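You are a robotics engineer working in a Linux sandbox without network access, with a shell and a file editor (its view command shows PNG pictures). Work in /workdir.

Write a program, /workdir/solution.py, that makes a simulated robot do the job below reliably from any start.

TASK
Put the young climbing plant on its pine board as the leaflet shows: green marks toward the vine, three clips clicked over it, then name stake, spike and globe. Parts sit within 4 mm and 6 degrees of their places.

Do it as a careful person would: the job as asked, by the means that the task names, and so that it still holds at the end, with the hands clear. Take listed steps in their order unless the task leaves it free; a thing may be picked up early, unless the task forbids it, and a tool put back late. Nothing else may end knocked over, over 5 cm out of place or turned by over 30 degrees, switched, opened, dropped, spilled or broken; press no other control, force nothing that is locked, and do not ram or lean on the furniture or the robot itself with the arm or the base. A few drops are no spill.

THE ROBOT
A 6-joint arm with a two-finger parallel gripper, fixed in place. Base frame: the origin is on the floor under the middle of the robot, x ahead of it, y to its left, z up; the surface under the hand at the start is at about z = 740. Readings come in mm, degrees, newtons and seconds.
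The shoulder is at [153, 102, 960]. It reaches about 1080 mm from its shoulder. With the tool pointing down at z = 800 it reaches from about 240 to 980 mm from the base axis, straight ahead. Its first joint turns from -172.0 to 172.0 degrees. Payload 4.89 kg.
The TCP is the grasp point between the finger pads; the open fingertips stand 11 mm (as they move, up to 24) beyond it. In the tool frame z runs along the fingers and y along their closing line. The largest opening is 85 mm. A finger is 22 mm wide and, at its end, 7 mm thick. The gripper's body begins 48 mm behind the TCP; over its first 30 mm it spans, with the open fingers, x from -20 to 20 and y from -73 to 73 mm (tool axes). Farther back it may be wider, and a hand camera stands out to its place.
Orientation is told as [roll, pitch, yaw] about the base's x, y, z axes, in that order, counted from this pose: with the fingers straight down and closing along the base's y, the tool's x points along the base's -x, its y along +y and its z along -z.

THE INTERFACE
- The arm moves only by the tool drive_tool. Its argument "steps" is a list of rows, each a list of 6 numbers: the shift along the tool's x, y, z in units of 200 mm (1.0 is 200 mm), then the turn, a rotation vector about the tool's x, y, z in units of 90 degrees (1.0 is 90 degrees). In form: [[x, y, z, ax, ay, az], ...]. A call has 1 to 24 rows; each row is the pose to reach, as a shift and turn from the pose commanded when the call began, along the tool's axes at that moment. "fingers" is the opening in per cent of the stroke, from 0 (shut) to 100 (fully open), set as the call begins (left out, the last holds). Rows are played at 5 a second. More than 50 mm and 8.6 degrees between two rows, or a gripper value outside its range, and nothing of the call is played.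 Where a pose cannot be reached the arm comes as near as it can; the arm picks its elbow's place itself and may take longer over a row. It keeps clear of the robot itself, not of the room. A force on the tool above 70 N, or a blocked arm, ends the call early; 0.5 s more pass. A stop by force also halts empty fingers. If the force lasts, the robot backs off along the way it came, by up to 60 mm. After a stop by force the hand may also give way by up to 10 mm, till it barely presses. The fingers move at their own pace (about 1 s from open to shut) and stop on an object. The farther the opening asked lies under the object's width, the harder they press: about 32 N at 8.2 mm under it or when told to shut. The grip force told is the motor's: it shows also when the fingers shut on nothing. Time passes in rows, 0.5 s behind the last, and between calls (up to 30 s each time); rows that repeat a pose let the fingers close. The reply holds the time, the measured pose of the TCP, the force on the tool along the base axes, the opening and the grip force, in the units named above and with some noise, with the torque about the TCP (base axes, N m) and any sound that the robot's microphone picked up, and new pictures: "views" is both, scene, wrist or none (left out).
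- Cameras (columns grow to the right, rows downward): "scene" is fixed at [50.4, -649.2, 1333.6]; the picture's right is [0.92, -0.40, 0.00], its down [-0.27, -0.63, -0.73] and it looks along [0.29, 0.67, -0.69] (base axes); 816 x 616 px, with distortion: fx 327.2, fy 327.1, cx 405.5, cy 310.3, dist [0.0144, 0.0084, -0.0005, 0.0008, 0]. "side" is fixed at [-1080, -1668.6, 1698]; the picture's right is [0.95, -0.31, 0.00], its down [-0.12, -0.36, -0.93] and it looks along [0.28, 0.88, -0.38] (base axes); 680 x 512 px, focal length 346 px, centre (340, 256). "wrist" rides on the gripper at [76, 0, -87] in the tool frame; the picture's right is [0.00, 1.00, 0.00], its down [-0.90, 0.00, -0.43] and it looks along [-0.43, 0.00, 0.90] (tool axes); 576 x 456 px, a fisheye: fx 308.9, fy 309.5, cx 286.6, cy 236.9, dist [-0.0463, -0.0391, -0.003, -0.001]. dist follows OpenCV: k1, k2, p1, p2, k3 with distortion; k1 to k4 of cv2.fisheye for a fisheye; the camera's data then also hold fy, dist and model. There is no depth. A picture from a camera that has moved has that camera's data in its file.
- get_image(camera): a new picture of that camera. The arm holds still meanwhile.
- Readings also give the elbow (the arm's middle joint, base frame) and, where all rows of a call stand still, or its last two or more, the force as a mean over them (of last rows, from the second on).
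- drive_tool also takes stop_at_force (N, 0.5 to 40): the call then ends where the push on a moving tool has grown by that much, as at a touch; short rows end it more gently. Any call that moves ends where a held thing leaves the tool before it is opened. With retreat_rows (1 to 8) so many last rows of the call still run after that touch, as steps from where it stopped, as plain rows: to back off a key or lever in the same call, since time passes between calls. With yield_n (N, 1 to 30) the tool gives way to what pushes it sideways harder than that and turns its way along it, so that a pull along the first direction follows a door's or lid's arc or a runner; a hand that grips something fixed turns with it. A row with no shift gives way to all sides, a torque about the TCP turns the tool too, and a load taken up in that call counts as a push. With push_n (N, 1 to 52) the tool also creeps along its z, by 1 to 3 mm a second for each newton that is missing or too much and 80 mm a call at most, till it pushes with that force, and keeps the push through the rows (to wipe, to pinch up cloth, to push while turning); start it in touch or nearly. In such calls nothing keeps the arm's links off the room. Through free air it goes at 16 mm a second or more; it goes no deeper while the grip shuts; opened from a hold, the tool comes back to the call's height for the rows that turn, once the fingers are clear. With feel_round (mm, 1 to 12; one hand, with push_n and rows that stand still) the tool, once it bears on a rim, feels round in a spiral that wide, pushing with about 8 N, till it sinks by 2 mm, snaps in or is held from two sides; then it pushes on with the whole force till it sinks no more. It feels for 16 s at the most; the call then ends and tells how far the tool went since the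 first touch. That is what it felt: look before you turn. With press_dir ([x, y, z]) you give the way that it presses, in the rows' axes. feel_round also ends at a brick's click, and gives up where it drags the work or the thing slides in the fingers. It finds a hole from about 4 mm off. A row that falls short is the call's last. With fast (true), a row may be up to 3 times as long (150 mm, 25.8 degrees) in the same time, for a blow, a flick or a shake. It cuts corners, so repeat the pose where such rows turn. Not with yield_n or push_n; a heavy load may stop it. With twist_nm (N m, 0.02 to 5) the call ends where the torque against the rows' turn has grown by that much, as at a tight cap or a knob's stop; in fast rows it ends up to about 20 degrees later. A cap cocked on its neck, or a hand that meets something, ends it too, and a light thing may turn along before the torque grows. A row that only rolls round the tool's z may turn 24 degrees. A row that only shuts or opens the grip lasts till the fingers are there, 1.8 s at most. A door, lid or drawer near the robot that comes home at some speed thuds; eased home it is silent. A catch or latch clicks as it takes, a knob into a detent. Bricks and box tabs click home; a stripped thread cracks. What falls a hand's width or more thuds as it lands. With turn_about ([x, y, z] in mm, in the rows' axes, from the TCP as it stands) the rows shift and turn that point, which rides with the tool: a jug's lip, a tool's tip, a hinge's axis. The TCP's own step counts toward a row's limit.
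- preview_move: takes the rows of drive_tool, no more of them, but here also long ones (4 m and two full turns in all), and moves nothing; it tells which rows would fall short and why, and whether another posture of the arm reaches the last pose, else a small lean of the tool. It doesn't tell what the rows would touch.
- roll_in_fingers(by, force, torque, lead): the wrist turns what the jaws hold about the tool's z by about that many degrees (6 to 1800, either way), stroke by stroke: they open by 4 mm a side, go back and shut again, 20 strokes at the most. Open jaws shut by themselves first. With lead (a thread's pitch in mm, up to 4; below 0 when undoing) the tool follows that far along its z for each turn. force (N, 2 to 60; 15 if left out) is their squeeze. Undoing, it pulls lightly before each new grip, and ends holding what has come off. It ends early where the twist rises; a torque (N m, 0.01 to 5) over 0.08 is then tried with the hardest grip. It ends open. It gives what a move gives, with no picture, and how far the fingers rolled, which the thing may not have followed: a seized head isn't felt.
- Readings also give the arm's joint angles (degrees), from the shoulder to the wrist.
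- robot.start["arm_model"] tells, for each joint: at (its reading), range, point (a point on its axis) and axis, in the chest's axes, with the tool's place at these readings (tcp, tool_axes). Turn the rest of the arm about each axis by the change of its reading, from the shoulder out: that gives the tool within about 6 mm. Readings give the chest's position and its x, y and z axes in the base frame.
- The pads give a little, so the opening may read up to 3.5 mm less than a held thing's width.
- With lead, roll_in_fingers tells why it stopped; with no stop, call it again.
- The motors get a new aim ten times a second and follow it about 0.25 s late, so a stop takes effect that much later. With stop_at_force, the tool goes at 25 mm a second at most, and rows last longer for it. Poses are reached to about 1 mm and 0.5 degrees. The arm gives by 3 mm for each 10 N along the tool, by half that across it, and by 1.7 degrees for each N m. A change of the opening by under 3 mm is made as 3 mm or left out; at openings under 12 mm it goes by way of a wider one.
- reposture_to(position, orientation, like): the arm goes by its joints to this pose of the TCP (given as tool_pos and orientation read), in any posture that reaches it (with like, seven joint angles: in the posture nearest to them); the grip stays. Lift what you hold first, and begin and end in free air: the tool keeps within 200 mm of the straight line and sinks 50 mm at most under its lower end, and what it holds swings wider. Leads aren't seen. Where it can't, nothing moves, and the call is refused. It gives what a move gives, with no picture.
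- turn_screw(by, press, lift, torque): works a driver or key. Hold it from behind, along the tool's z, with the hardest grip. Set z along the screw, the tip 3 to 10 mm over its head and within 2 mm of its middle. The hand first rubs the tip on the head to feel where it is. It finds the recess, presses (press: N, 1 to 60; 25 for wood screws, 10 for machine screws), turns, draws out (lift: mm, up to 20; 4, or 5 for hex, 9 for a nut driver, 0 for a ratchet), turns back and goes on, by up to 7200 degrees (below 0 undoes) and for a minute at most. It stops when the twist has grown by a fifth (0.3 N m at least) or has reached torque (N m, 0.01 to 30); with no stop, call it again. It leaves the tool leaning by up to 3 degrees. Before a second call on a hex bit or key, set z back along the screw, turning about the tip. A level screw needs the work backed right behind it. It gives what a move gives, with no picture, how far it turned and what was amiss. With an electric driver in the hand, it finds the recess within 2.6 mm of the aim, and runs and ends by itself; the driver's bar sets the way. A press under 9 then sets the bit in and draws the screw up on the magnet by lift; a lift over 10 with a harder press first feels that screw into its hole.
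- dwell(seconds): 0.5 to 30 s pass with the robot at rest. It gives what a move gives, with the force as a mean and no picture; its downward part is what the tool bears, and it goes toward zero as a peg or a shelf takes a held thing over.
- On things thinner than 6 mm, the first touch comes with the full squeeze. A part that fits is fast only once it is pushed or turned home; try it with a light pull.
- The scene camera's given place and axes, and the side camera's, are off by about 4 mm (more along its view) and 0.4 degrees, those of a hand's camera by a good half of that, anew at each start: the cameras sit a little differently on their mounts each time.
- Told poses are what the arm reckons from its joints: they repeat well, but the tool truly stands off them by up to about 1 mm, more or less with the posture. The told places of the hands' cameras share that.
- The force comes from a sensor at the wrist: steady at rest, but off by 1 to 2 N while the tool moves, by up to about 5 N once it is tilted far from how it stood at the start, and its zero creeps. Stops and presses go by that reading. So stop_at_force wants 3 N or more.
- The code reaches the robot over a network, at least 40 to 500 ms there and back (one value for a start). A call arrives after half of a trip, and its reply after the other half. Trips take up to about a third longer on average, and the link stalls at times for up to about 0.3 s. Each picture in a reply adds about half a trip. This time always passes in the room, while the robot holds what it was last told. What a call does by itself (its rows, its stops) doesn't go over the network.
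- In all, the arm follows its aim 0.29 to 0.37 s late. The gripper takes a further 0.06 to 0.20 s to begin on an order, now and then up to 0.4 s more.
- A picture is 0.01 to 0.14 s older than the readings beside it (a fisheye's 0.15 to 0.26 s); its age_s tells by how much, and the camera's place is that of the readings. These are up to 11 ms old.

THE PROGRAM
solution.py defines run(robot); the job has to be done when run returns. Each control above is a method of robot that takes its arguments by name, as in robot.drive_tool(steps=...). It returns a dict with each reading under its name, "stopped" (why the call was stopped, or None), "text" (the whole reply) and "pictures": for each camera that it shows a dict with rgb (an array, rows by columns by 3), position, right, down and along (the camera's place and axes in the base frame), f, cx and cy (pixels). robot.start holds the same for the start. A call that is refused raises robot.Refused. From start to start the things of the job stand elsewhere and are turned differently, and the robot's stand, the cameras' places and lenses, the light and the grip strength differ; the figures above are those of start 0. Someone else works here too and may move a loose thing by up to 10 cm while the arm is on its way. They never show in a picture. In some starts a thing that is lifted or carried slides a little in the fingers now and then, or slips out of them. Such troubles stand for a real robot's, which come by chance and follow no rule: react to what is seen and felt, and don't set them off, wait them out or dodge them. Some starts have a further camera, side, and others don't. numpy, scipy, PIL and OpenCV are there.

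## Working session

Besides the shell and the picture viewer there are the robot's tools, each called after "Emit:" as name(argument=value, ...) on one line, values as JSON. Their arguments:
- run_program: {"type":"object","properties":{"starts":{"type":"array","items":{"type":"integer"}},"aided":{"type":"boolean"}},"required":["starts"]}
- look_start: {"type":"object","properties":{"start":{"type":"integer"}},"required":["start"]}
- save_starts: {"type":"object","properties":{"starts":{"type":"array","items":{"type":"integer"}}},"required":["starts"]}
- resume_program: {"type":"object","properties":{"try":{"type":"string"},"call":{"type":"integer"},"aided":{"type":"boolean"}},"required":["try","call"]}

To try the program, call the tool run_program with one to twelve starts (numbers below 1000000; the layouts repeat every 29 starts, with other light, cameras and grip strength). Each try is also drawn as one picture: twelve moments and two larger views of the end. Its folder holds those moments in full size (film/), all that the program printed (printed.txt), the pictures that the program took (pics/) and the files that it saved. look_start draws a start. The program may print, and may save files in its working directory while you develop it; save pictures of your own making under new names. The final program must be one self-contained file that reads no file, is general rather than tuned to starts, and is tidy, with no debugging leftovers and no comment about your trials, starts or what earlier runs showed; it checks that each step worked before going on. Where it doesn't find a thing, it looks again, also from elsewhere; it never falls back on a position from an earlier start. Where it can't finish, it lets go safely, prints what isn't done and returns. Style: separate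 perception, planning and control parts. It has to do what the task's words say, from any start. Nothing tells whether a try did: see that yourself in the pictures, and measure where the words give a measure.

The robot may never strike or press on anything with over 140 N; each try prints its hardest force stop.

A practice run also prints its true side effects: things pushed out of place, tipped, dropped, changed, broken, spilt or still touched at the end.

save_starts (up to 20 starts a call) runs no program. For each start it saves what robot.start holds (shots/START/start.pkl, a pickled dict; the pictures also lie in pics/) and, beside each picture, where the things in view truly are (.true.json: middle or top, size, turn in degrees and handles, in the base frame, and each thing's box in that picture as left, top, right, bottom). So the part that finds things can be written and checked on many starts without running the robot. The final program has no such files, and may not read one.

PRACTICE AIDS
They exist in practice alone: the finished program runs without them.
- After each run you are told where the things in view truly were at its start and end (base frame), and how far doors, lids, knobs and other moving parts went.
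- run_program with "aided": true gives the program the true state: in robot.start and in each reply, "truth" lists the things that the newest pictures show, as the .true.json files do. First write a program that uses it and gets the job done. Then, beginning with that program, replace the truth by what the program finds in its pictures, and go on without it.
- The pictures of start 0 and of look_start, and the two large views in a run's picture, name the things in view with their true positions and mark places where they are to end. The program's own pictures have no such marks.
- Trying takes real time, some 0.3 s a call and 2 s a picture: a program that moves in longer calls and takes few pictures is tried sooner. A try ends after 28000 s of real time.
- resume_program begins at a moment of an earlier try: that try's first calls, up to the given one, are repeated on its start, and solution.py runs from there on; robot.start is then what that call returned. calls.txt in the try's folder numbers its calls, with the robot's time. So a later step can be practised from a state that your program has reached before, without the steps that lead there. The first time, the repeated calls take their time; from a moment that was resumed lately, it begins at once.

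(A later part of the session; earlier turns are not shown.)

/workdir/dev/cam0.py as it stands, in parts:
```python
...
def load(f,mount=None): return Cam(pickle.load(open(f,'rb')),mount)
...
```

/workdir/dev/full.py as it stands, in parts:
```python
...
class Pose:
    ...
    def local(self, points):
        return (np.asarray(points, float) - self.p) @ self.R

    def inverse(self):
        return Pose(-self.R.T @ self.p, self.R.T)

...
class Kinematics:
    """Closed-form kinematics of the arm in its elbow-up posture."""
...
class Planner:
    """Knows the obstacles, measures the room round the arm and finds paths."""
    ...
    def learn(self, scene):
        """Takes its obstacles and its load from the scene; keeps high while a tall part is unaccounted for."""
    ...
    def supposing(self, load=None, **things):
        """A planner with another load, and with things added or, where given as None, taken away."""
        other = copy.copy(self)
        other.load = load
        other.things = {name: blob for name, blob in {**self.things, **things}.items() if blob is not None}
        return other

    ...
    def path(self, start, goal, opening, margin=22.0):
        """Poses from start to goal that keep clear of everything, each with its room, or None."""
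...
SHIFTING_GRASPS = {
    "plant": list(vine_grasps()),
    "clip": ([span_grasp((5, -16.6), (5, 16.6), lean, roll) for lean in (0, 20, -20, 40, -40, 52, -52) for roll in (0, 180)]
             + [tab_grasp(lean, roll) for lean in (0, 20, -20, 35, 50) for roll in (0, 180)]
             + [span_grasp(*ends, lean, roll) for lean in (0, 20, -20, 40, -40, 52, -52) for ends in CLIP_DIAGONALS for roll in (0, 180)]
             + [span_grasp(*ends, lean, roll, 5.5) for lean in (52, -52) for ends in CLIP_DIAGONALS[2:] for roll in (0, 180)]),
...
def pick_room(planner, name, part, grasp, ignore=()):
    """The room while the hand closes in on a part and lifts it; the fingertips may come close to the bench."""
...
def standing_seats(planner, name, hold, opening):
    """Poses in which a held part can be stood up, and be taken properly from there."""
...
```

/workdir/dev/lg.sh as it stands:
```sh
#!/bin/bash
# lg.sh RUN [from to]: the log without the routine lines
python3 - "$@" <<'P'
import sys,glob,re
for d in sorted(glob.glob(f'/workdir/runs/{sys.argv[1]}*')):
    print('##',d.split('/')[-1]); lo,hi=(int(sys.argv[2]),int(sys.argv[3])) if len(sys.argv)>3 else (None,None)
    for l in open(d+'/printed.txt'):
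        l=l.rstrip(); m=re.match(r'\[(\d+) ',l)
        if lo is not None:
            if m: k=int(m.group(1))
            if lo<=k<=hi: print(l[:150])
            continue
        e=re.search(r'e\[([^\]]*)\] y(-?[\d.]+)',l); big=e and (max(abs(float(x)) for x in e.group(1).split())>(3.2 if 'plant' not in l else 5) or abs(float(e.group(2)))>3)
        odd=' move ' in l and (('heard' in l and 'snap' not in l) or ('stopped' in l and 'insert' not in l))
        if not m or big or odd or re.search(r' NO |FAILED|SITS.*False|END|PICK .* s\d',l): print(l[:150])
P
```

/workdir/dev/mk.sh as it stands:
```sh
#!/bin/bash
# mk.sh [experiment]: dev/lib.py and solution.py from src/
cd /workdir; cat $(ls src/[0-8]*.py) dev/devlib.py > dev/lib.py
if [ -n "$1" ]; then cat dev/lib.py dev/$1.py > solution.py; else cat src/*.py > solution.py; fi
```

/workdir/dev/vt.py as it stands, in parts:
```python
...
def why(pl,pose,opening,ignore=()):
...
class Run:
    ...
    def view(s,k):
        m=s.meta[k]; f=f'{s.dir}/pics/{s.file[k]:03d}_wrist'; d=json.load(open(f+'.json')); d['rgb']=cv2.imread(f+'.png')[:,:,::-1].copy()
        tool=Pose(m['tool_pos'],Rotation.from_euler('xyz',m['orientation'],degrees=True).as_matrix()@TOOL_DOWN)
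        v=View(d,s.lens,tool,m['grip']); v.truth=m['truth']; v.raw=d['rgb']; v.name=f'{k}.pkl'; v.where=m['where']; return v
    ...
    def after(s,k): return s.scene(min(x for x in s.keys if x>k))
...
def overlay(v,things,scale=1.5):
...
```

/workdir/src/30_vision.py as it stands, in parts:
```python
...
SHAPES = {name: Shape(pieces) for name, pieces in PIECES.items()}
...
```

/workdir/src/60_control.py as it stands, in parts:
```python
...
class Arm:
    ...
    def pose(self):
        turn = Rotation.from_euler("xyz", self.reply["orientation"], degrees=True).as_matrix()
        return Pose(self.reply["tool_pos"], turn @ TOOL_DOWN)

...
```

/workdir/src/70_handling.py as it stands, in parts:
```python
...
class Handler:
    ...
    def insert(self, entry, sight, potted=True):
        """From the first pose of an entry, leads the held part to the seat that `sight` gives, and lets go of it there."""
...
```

```bash
cd /workdir; dev/lg.sh 048 0 400 | grep -v "follow<\|sight_seat\|grip<travel" | cut -c1-135 | head -60
```

```text
## 048_start7
[112 0s] ===== plant cpu 3
plant: replayed
[113 258s]  move line<withdraw<get_clear_of_dropped F [ 0.4  0.2 -0.6] w 0.0 g 23.9 p [550.2, 131.6, 860.8] stopped in row 16: the forc
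[116 265s] SCENE [([673.0, 104.0, 1043.0], 13)]
[118 268s] SCENE [([676.0, 104.0, 1162.0], 13)]
[118 268s] HANGS True
[119 280s]  move line<shed_plant<get_clear_of_dropped F [-0.5  0.9  0.3] w 0.0 g 23.9 p [676.2, 138.6, 947.7]
[120 286s]  move line<shed_plant<get_clear_of_dropped F [-0.4  0.4  0.1] w 0.0 g 24.3 p [676.1, 138.4, 818.9]
[121 292s]  move line<shed_plant<get_clear_of_dropped F [-0.4  0.1 -0.4] w 85.3 g 0.0 p [677.3, 258.6, 818.9]
[124 300s] SCENE [([817.0, 1.0, 781.0], 89)]
[126 303s] SCENE [([817.0, 1.0, 781.0], 89)]
[126 303s] HANGS False
[134 311s] find plant NO 0.17/128  search<locate
[134 311s] FALLEN plant ok 0.82/81 0.87 e[-2.4 -2.6 -3.9] y-73.3 t89/89 up[-1.0, -0.06, 0.02] search<locate
[136 328s] track plant ok 0.83/177 e[-1.6 -2.8 -2.1] y-64.1 t89/89 look_closely<locate
[137 330s]  move travel<look_at<look_round F [ 1.4  0.7 -0.4] w 85.3 g 0.1 p [643.9, -50.0, 946.5]
[142 336s] track plant ok 0.72/160 e[-0.4 -1.5 -3.2] y-72.3 t89/89 refind<locate
[142 336s] FALLEN plant NO 0.72/155  refind<locate
plant: the plant cannot be grasped where it is
[145 352s] track pot ok 0.87/227 e[-0.9  0.7 -0.6] y0.2 t0/0 look_closely<locate
[147 356s] track pot ok 0.85/235 e[-0.7  0.3 -0.5] y0.2 t0/0 look_closely<locate
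[149 360s] track plant ok 0.81/177 e[-2.4 -4.4 -0.2] y-55.0 t89/89 look_closely<locate
[150 362s]  move travel<look_at<look_round F [ 0.9  0.8 -0.4] w 85.3 g 0.0 p [646.0, -49.4, 947.5]
[155 368s] track plant ok 0.74/161 e[-0.7 -1.6 -2.9] y-71.3 t89/89 refind<locate
[155 368s] FALLEN plant NO 0.76/161  refind<locate
plant: the plant cannot be grasped where it is
[158 386s] track pot ok 0.88/227 e[-0.6  0.5 -0.5] y0.3 t0/0 look_closely<locate
[160 390s] track pot ok 0.84/234 e[-0.7  0.5 -0.7] y0.2 t0/0 look_closely<locate
[162 393s] track plant ok 0.8/178 e[-2.2 -3.7 -1. ] y-56.4 t89/89 look_closely<locate
[163 395s]  move travel<look_at<look_round F [ 0.9  0.5 -0.7] w 85.3 g 0.1 p [645.6, -48.9, 947.7]
[168 401s] track plant ok 0.73/161 e[-0.6 -1.6 -3. ] y-69.4 t89/89 refind<locate
[168 401s] FALLEN plant NO 0.75/161  refind<locate
plant: the plant cannot be grasped where it is
Not done: plant, clip 1, clip 2, clip 3, stake, spike, globe
[169 412s] END cpu 42
```

```bash
cd /workdir; dev/mk.sh; cat > v/t4.py <<'E'
import sys,collections; sys.path.insert(0,'/workdir/dev')
from vt import *
R=Run(sys.argv[1]); k=int(sys.argv[2]); s=R.after(k)
st=pickle.load(open(f'/workdir/shots/{R.n}/start.pkl','rb')); pl=Planner(Kinematics(st)); pl.learn(s)
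P=s.poses['plant']; print('plant in mat',s.mat.local(P.p),s.mat.R.T@P.R)
c=collections.Counter(); 
for i,g in enumerate(SHIFTING_GRASPS['plant']):
    r=pick_room(pl,'plant',P,g); t=P@g.pose
    if t.R[2,2]>-0.3: continue
    n=len(list(itertools.islice(standing_seats(pl,'plant',g.pose.inverse(),g.width),1)))
    print(i,'pt',g.pose((0,0,20)).round(0),'dir',g.pose.R[:,2].round(2),'room',round(r,1),'seats',n,why(pl.supposing(plant=None),t,24),'|',why(pl.supposing(plant=None),P@g.standoff,24))
v=R.view(k); cv2.imwrite('/workdir/v/a.png',overlay(v,[(SHAPES['plant'],P)]))
E
python3 v/t4.py 048 142
```

```text
plant in mat [ -8.13 216.62  33.54] [[-0.02  0.56  0.83]
 [-0.06  0.83 -0.56]
 [-1.   -0.06  0.02]]
14 pt [ 38.  -0. 123.] dir [ 0.94 -0.   -0.34] room -inf seats 1 base:-10 self:-10 board:-45 | board:-49
19 pt [ 38.  -0. 197.] dir [ 0.94 -0.   -0.34] room -inf seats 1 base:-7 self:-9 board:-45 | board:-42
20 pt [ 38.   1. 197.] dir [ 0.88  0.32 -0.34] room -inf seats 1 base:-13 self:-13 board:-44 | pot:4 board:-28
27 pt [ 38.  -1. 255.] dir [ 0.72 -0.6  -0.34] room -inf seats 1 kin None | kin None
28 pt [ 38.  -1. 255.] dir [ 0.88 -0.32 -0.34] room -inf seats 1 kin None | kin None
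35 pt [ 38.  -0. 198.] dir [ 1. -0. -0.] room -inf seats 1 base:-6 self:-6 board:-36 | board:-36
39 pt [ 38.  -0. 256.] dir [ 1. -0. -0.] room -inf seats 1 base:-22 self:-5 board:-49 | base:13 board:-48
45 pt [ 31.   0. 129.] dir [ 0.71 -0.   -0.71] room -inf seats 1 base:-7 self:-7 board:-34 | kin None
49 pt [ 31.   0. 203.] dir [ 0.71 -0.   -0.71] room -inf seats 1 kin None | kin None
58 pt [ 34.   0. 124.] dir [ 1. -0. -0.] room -inf seats 0 base:-3 self:-3 | 
62 pt [ 34.   0. 198.] dir [ 1. -0. -0.] room -inf seats 1 base:-1 self:-1 board:-36 | board:-37
63 pt [ 34.  -1. 198.] dir [ 0.94  0.34 -0.  ] room -inf seats 1 base:-6 self:-6 | pot:-2 board:-7
67 pt [ 34.   0. 256.] dir [ 1. -0. -0.] room -inf seats 1 base:-19 self:-0 board:-50 | board:-50
```

View /workdir/v/a.png

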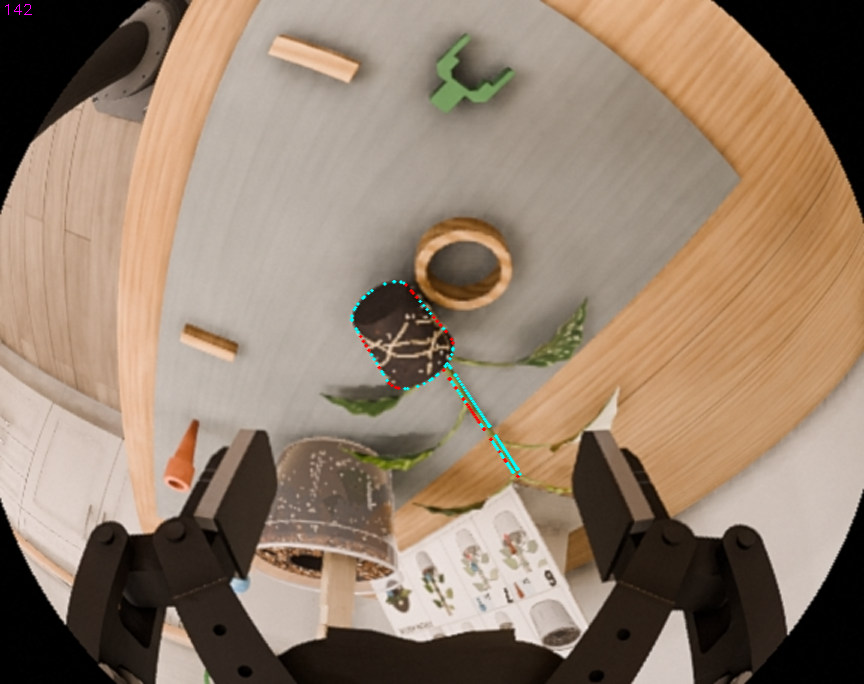

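```bash
cd /workdir && wc -l src/* && cat src/50_plans.py
```

```text
   207 src/10_geometry.py
   159 src/20_parts.py
   310 src/30_vision.py
   137 src/35_search.py
    85 src/36_volume.py
   248 src/37_scene.py
   164 src/40_arm.py
   197 src/45_world.py
   382 src/50_plans.py
   108 src/60_control.py
   298 src/70_handling.py
   228 src/90_job.py
  2523 total


# ======================================================================================
# Planning: grasps, ways into the pot, and viewpoints
# ======================================================================================

CAMERA_PLACE, CAMERA_AIM = np.array([76.0, 0.0, -87.0]), unit([-0.43, 0.0, 0.903])


class Grasp:
    """The tool's pose in a part's frame, the openings that go with it, and where the approach begins.

    The fingertips end `over` beyond the point; with a `dip` they may bear on the bench to get at a thin part.
    """

    def __init__(self, point, over, axes, width, spread, shut=0.0, approach=None, give=2.5, dip=0.0):
        self.pose = Pose(point, axes).backed(Hand.tip_at(width) - over)
        self.width, self.spread, self.shut, self.give, self.dip = width, spread, shut, give, dip
        self.standoff = self.pose.backed(62) if approach is None else self.pose.shifted(approach)


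def board_grasp(side, level, lean, over):
    """The board by its edges from the front or the back, or by its faces from a side."""
    width = 12.0 if side % 180 else 29.9
    return Grasp((0, 0, level), over, tool_axes(side, lean), width, width + 20)


def vine_grasps():
    """The plant by a bare stretch of its vine, from every side on which its leaves leave room."""
    vine = spaced(VINE, 4.0)
    for (lean, over), level, side in itertools.product(((45, 6), (70, 6), (90, 6), (45, -3), (90, 1.5)), (124, 198, 256), range(0, 360, 20)):
        grasp = Grasp((36.3, 0, level), over, tool_axes(side + 180, lean), 5.6, 24)
        points = np.vstack([FOLIAGE.points, vine[np.abs(vine[:, 2] - level) > 25]])
        if min(Hand.at(grasp.spread).distance(grasp.pose.backed(by).local(points)).min() for by in (0, 20, 40, 60)) > 5:
            yield grasp


def stake_grasp(yaw, lean):
    """The stake by the edges of its plate."""
    width = 46 * math.cos(math.radians(yaw))
    return Grasp((0, 0, 77), 7, tool_axes(yaw, lean), width, 59, width - 6)


def tab_grasp(lean, roll=0.0):
    """The clip by its tab, the pads as deep as the bench and the clip's shoulders allow."""
    sine, cosine = math.sin(math.radians(abs(lean))), math.cos(math.radians(lean))
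    height = max(-5.7 + 11 * sine, -3.0)
    if lean > 0:
        back = min(11 * cosine, (7 - height) * cosine / sine)
    else:
        back = 11 * cosine + 12.7 * sine / cosine
    return Grasp((-7.8 - back, 0, height), 0, tool_axes(0, lean, roll), 12.0, 26)


def span_grasp(one, other, lean, roll, short=3.0):
    """The clip between two opposite points of its outline; leaning, the pads' lower corners reach `short` past them."""
    one, other = np.append(one, 0.0), np.append(other, 0.0)
    yaw, width = bearing(other - one) - 90, flat(other - one)
    ahead = np.sign(lean) * (11 * math.cos(math.radians(lean)) - short) * heading(yaw)
    height = max(-5.0 + 11 * math.sin(math.radians(abs(lean))), -2.5)
    return Grasp((one + other) / 2 + ahead + height * Z, 0, tool_axes(yaw, lean, roll), width, width + 12, 25, give=width - 29)


GRASPS = {
    "board": ([Grasp((0, 0, level), 9.5, tool_axes(0, 45), 29.9, 50, approach=approach)
               for level in (170, 185) for approach in (None, (-55, 0, 0))]
              + [board_grasp(side, level, lean, over) for lean, over in ((45, 6), (45, -4.5), (70, 0.5), (90, 4))
                 for level in (175, 250, 120) for side in (0, 180, 90, -90)]),
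    "plant": [Grasp((22, 0, 66.5), 5.2, tool_axes(0, lean), 6.0, 24, approach=approach)
              for approach in ((-60, 0, 40), (-38, 0, 30)) for lean in (45, 38, 30)],
    "clip": [tab_grasp(lean) for lean in (45, 38, 52, 30)],
    "stake": ([stake_grasp(yaw, lean) for yaw in (0, 10, -10) for lean in (55, 45, 65)]
              + [Grasp((2, 0, 76), 0, tool_axes(0, 68), 46, 54, 41, dip=2.5)]),
    "spike": [Grasp((0, 0, 72), over, tool_axes(0, lean), 29.4, 48, 24) for over in (7, 4) for lean in (45, 35)],
    "globe": [Grasp((0, 0, 72), 10, tool_axes(0, lean), 47.6, 66, 43) for lean in (62, 70, 52)],
}
# Grasps that only serve to move a part to a place where it can be taken properly, the surest first.
CLIP_DIAGONALS = [((x, -side * y), (21, side * 16.6)) for x, y in ((-2.5, 16.6), (-21, 6)) for side in (1, -1)]
SHIFTING_GRASPS = {
    "plant": list(vine_grasps()),
    "clip": ([span_grasp((5, -16.6), (5, 16.6), lean, roll) for lean in (0, 20, -20, 40, -40, 52, -52) for roll in (0, 180)]
             + [tab_grasp(lean, roll) for lean in (0, 20, -20, 35, 50) for roll in (0, 180)]
             + [span_grasp(*ends, lean, roll) for lean in (0, 20, -20, 40, -40, 52, -52) for ends in CLIP_DIAGONALS for roll in (0, 180)]
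             + [span_grasp(*ends, lean, roll, 5.5) for lean in (52, -52) for ends in CLIP_DIAGONALS[2:] for roll in (0, 180)]),
    "spike": [Grasp((0, 0, 67), 7, tool_axes(0, lean, roll), 29.4, 48, 24) for lean in (45, 70, 20, 95, 0, 120) for roll in (0, 180)],
    "globe": [Grasp((0, 0, 72), 10, tool_axes(0, lean, roll), 47.6, 66, 43) for lean in (62, 35, 85, 10, 110, 135) for roll in (0, 180)],
}
# How else a part may be taken to stand: round ones turned at will, a clip upside down, the stake tipped in its holder.
STANCES = {name: [Pose(R=rot_z(spin)) for spin in range(0, 360, 15)] for name in ROUND}
STANCES["clip"] = [Pose(), Pose(R=rot_x(180))]
STANCES["stake"] = [Pose((0, 0, 12), rot_x(bank)) @ Pose((0, 0, -12)) for bank in (0, -6, 6)]


def at(x, y, z, pitch=0.0):
    return Pose((x, y, z), rot_y(pitch))


def slanted(x, y, yaw):
    """A clip's pose beside its seat, from where the tip of its left arm is on the board."""
    return Pose((x - CLIP_HOME, y, 0), rot_z(yaw)) @ Pose((-21, 13.3, 0))


class Entry:
    """A part's way to its seat, as poses in the seat's frame, and the hand's way out.

    The fingers open by `slack` to let go; `nudge` is the step in which a missed opening is felt for; `home` are the
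    heights over the seat that count as seated.
    """

    def __init__(self, outside, inside, slack, nudge, retreat=None, home=(-3, 3.5)):
        self.outside, self.inside, self.slack, self.retreat, self.home = outside, inside, slack, retreat, home
        self.nudges = nudge * np.array([(0, 0, 0), (1, 0, 0), (-1, 0, 0), (0, 1, 0), (0, -1, 0), (2, 0, 0), (-2, 0, 0)])

    def way_out(self, tool, seat):
        return tool.backed(62) if self.retreat is None else tool.shifted(seat.R @ self.retreat)


ENTRIES = {
    "board": Entry([at(0, 0, 125), at(0, 0, 88)], [at(0, 0, 70), at(0, 0, -4)], 20, 1.1),
    "plant": Entry([at(-50, 0, 85), at(-2, 0, 58)], [at(-1, 0, 15), at(0, 0, -3)], 14, 2.5),
    "clip": Entry([slanted(-48, -13.3, 0), slanted(-20, -13.3, 0)],
                  [slanted(*step) for step in ((-12, -15.5, 12), (-3.2, -15.5, 12), (-3.2, -11.5, 12), (-3.2, -11.5, 6),
                                               (-3.2, -11.8, 0), (0, -13.3, 0), (6.7, -13.3, 0), (10, -13.3, 0))],
                  14, 1.1, (-45, 0, 0)),
    "stake": Entry([at(-35, 0, 62), at(0, 0, 59), at(0, 0, 40)],
                   [at(0, 0, 26), at(-1.6, 0, 12, -1.6), at(-1.6, 0, -4, -2.0)], 7, 2.0),
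    "spike": Entry([at(-35, 0, 82), at(0, 0, 79), at(0, 0, 60)], [at(0, 0, 40), at(0, 0, 13)], 8.6, 3.5, home=(-3, 17)),
    "globe": Entry([at(-45, 0, 73), at(-25, 0, 46, -12), at(0, 0, 43, -12)],
                   [at(1, 0, 30, -10), at(0, 0, 24), at(0, 0, -4)], 8.4, 3.0),
}
STOWING = Entry([at(0, 0, 70), at(0, 0, 42)], [at(0, 0, 20), at(0, 0, -8)], 12, 2.5, home=(-8, 10))
# Where a part can be stood on the mat: in its holder, or the plant also on its own foot.
STANDS = {"plant": [(31, 251, 2), (-30, 150, 2), (-30, 0, 2), (-30, -120, 2)], "spike": [(40, -190, 4)], "globe": [(40, -291, 4)]}


class Pinch:
    """The tool's pose, in a clip's frame, in which the fingers span the clip's tab and the board's back."""

    def __init__(self, offset, axes, width, standoff):
        self.pose, self.width = Pose(np.add(offset, (-21, 0, 0)), tool_axes(*axes)), width
        self.spread, self.standoff = width + 10, self.pose.backed(standoff)


PINCHES = {"clip 1": Pinch((30.2, 7.2, 6.3), (-124, 56.5, -33.5), 52.2, 80),
           "clip 2": Pinch((29.3, 7.8, 0.8), (-116, 91, 22), 53.4, 55),
           "clip 3": Pinch((30.2, 2.9, 3.2), (-127.5, 73, -26), 53.8, 80)}


def pinch_pose(name, poses):
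    """The tool's pose for squeezing a clip that sits loosely in its notch."""
    seat = seat_of(name, poses)
    tab = seat.local(poses[name]((-21, 0, 0))) + (21, 0, 0)
    return seat @ Pose(np.clip(tab, (-4, -1, -2), (0, 1, 1))) @ PINCHES[name].pose


def finished(pot):
    """The poses of all parts once the job is done."""
    poses = {"pot": pot}
    for name in PARTS[1:]:
        poses[name] = seat_of(name, poses)
    return poses


def entry_room(planner, name, seat, grasp):
    """The arm's room while it seats a part; the hand's place among the potted parts is known to be free."""
    entry = ENTRIES[kind_of(name)]
    tools = [seat @ pose @ grasp.pose for pose in entry.outside + entry.inside[-1:]]
    tools.append(entry.way_out(tools[-1], seat))
    return min(planner.room(tool, grasp.width + entry.slack, PARTS, plenty=25) for tool in tools)


def assembly_room(planner, pot):
    """The arm's least room over the whole job for a pose of the pot."""
    poses = finished(pot)
    built = planner.supposing(**{name: BLOBS[name].placed(poses[name]) for name in PARTS[:3]})
    least = math.inf
    for name in PARTS[1:]:
        least = min(least, entry_room(built, name, poses[name], GRASPS[kind_of(name)][0]))
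        if name in PINCHES:
            pinch = PINCHES[name]
            least = min([least] + [built.room(poses[name] @ pose, pinch.spread, PARTS, plenty=25)
                                   for pose in (pinch.pose, pinch.standoff)])
        if least < 0:
            break
    return least


def best_pot_yaw(planner, pot):
    """The heading of the pot that lies deepest within those at which the whole job can be reached, and its merit."""
    yaws = bearing(pot.p) + np.arange(56, 132, 3.0)
    rooms = np.clip([assembly_room(planner, Pose.upright(*pot.p, yaw)) for yaw in yaws], -10, 25)
    merit = np.convolve(np.pad(rooms, 3, constant_values=-10), np.array([1, 2, 3, 4, 3, 2, 1]) / 16, "valid")
    best = np.argmax(merit - np.abs(wrap(yaws - pot.yaw)) / 50)
    return float(yaws[best]), float(min(merit[best], rooms[best]))


def best_pot_pose(planner, pot):
    """A pose of the pot at which the whole job can be reached, shifted from the present one only where need be."""
    others = planner.supposing(BLOBS["pot"], pot=None)
    inward = heading(bearing(pot.p)) * np.sign(730 - flat(pot.p))
    best = (-math.inf, pot)
    for shift in [0 * Z] + [reach * rot_z(swing) @ inward for reach in (35, 70, 105) for swing in (0, 45, -45)]:
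        way = [BLOBS["pot"].placed(pot.shifted(share * shift)).points for share in (0.5, 1)]
        on_mat = np.all(np.abs(planner.mat.local(pot.p + shift)[:2]) < np.subtract(MAT_HALF, 55))
        if not shift.any() or on_mat and min(thing.distance(np.vstack(way)).min() for thing in others.things.values()) > 6:
            yaw, merit = best_pot_yaw(planner, pot.shifted(shift))
            best = max(best, (merit, Pose.upright(*pot.p + shift, yaw)), key=lambda option: option[0])
            if merit > 5:
                break
    return best[1]


RIM_SPREAD = 28.0
ROOMY = 6.0
LIFTS = (30.0, 45.0, 60.0, 75.0)


def rim_stroke(planner, pot, goal):
    """Tool poses that move the pot by its rim, as far toward a goal as one stroke can."""
    shift, turn = pot.gap_to(goal)
    count = max(2, math.ceil(turn / 4), math.ceil(shift / 6))
    stations = [pot.toward(goal, k / count) for k in range(count + 1)]
    best = ((1, 0), None)
    for side, first in itertools.product((90, -90), range(0, 360, 15)):
        grasp = Pose(R=rot_z(first)) @ Pose((75, 0, 136), tool_axes(side))
        stroke, least, roll = [], math.inf, None
        for k in range(count + 1):
            tool = stations[k] @ grasp
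            q = planner.kin.joints(tool)
            if q is None or roll is not None and abs(q[5] - roll) > 30:
                break
            if k % 3 == 0 or k == count:
                room = min(planner.room(pose, RIM_SPREAD, ["pot"]) for pose in (tool, tool.backed(55)))
                if room < 20:
                    break
                least = min(least, room)
            stroke, roll = stroke + [tool], q[5]
        best = max(best, ((len(stroke), least), stroke), key=lambda option: option[0])
    return best[1]


def upward_of(name, part):
    """The way in which a part comes out of what it stands in."""
    return part.R[:, 2] if name in ("stake", "plant") and part.tilt < 30 else Z


def pick_room(planner, name, part, grasp, ignore=()):
    """The room while the hand closes in on a part and lifts it; the fingertips may come close to the bench."""
    tool, others = part @ grasp.pose, planner.supposing(**{name: None})
    if tool.R[2, 2] > 0.1:
        return -math.inf
    if any(others.room(tool.backed(grasp.dip), opening, ignore, plenty=1) < 0.2 for opening in (grasp.width, grasp.spread)):
        return -math.inf
    way = [part @ grasp.standoff, tool, tool.shifted(LIFTS[0] * upward_of(name, part))]
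    camera = tool(Hand.at(grasp.spread).camera.corners)[:, 2].min() - MAT_TOP
    return min(camera, others.room_along(way, grasp.spread, ["floor", *ignore], enough=1.0))


def lift_of(planner, tool, upward, opening):
    """The pose over a grasp in which the loaded hand has most room."""
    poses = [tool.shifted(height * upward) for height in LIFTS]
    rooms = [planner.room(pose, opening, plenty=45) for pose in poses]
    return poses[int(np.argmax([room if min(rooms[:k + 1]) > min(rooms[0], 3) - 1 else -1e9 for k, room in enumerate(rooms)]))]


def pick_options(planner, name, part, grasps, ignore=(), usable=lambda grasp: True):
    """Ways to take a part, best first: its stance, the grasp, and the room that they leave."""
    options = []
    for rank, grasp in enumerate(grasps):
        if sum(room > 8 for *_, room in options) >= 4:
            break
        for stance in STANCES.get(name, [Pose()]):
            room = pick_room(planner, name, part @ stance, grasp, ignore)
            if room > 2.0 and usable(grasp):
                q = planner.kin.joints(part @ stance @ grasp.standoff)
                ease = min(np.minimum(q - planner.kin.LOW, planner.kin.HIGH - q).min(), 30)
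                merit = min(room, 12) + ease / 15 - abs(q[5]) / 120 - 6 * rank / max(len(grasps), 10) - 0.4 * (stance.tilt % 180)
                options.append((merit, stance, grasp, room))
    return [option[1:] for option in sorted(options, key=lambda option: -option[0])]


def best_room(options):
    return options[0][2] if options else -math.inf


def shifting_options(planner, name, part):
    """Ways to take a part only to move it; the plant only so that it can be stood up."""
    def usable(grasp):
        return name != "plant" or any(standing_seats(planner, name, grasp.pose.inverse(), grasp.width))

    return pick_options(planner, name, part, SHIFTING_GRASPS.get(kind_of(name), []), usable=usable)


def part_to_shift(planner, name, loose, room):
    """Which of the loose parts to move so that one of them can be taken with more than the present room, if any."""
    own = best_room(shifting_options(planner, name, loose[name]))
    if own >= ROOMY:
        return name
    grasps = GRASPS[kind_of(name)] + SHIFTING_GRASPS.get(kind_of(name), [])
    others = sorted((other for other in loose if other != name), key=lambda other: flat(loose[other].p - loose[name].p))
    for other in [other for other in others if other in CLIPS + ROUND][:3]:
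        freed = best_room(pick_options(planner.supposing(**{other: None}), name, loose[name], grasps))
        if min(freed, best_room(shifting_options(planner, other, loose[other]))) > max(room, own) + 2:
            return other
    return name if own > room + 1 else None


def once_planted(planner, pot):
    """A planner for the time when board and plant stand in the pot."""
    poses = finished(pot)
    return planner.supposing(**{name: BLOBS[name].placed(poses[name]) for name in ("board", "plant")})


def free_spots(planner, pot, name, hold):
    """Poses on the mat where a held part can be laid down and later taken properly, or else at least more easily."""
    kind, now, later = kind_of(name), planner.supposing(), once_planted(planner, pot)
    rest, needed = RESTS[kind][-1][0], SHAPES[kind].reach + 15
    spots = planner.mat(box_points((-125, -385, 0), (125, 385, 0), 32.0))
    clear = np.min([thing.distance(spots + 7 * Z) for world in (now, later) for thing in world.things.values()], axis=0)
    far = np.linalg.norm(spots - pot((-170, 0, 0)), axis=1)
    outlying = np.maximum(np.abs(planner.mat.local(spots)[:, :2]) - (70, 300), 0).sum(axis=1)
    order = np.argsort(far / 7 + outlying / 3 + np.abs(np.hypot(*spots.T[:2]) - 620) / 12 - np.minimum(clear, needed + 40))
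    for grasp, wanted in ((GRASPS[kind][0], 14), (GRASPS[kind][0], 8), (SHIFTING_GRASPS[kind][0], 8)):
        for index in order[clear[order] > needed]:
            for turn in (0, 30, -30, 60, -60, 90, -90, 135, -135, 180):
                spot = Pose.upright(*spots[index], bearing(spots[index]) + turn) @ rest
                tool = spot @ hold.inverse()
                way = (tool, tool.shifted(50 * Z), tool.backed(55))
                if (all(now.room(pose, 56, ["floor"], plenty=wanted) >= wanted for pose in way)
                        and pick_room(later, name, spot, grasp) > wanted):
                    yield spot
                    break


def standing_seats(planner, name, hold, opening):
    """Poses in which a held part can be stood up, and be taken properly from there."""
    empty = planner.supposing(**{name: None})
    for place in planner.mat(STANDS.get(name, np.zeros((0, 3)))):
        others = [thing for other, thing in empty.things.items() if other in PARTS or flat(thing.centre - place) > 10]
        for turn in sorted(range(-165, 181, 15), key=abs):
            seat = Pose.upright(*place, bearing(place) + turn)
            tools = [seat @ pose @ hold.inverse() for pose in STOWING.outside + [Pose()]]
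            way = tools + [tools[-1].backed(62)]
            if (all(empty.room(tool, opening + STOWING.slack, plenty=3) > 2 for tool in way)
                    and min(BLOBS[name].placed(seat).least(thing.distance, 10) for thing in others) > 8
                    and empty.room_along(way, opening + STOWING.slack, enough=2) > 2
                    and pick_room(empty, name, seat, GRASPS[name][0]) > 4):
                yield seat


def withdrawal(planner, tool, opening):
    """The end of a move that swings the fingers down and back, out from under whatever may lean on the hand."""
    along, wrist = tool.R[:, 2], tool.backed(200).p
    axes = rot_vec(Pose(R=tool.R @ TOOL_DOWN).tilt * heading(bearing(along) + 90)) @ tool.R
    hanging = Pose((*wrist[:2], max(wrist[2] - 200, MAT_TOP + 50)), axes)
    start = min(planner.room(tool, opening) - 2, 6)
    for back, swing in itertools.product((140, 100, 60, 20), (0, 30, -30, 60, -60)):
        goal = hanging.shifted(-back * heading(bearing(along) + swing))
        if planner.room_along([tool, goal, goal], opening, enough=start) >= start:
            return goal
    return None


def shedding_ways(planner):
    """Ways to lay down what hangs on the hand: high over an open part of the mat, down, and aside with a turn."""
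    for side, roll in ((90, 60), (-90, -60), (180, 0), (0, 90), (90, -60)):
        for place in planner.mat([(x, y, 70) for y in (260, 320, 200, -260) for x in (-10, -70)]):
            low = Pose(place, tool_axes(planner.mat.yaw))
            way = [low.shifted(290 * Z), low, Pose(place + 120 * heading(planner.mat.yaw + side), low.R @ rot_z(roll))]
            if planner.room_along(way + [way[-1].shifted(170 * Z)], 85, enough=8) >= 8:
                yield way
                break


def viewpoints(planner, target, distance, yaw, lean, opening):
    """Free tool poses from which the camera faces a point, the nearest to the wished one first."""
    changes = itertools.product((1.0, 1.2, 1.45, 1.8), (0, 20, -20, 45, -45), (0, 12, 24, 36, 50, -15))
    for scale, swing, tilt in sorted(changes, key=lambda c: 70 * (c[0] - 1) + 0.5 * abs(c[1]) + abs(c[2])):
        axes = tool_axes(yaw + swing, lean + tilt)
        pose = Pose(target - axes @ (scale * distance * CAMERA_AIM + CAMERA_PLACE), axes)
        if planner.room(pose, opening, plenty=21) > 20:
            yield pose
```

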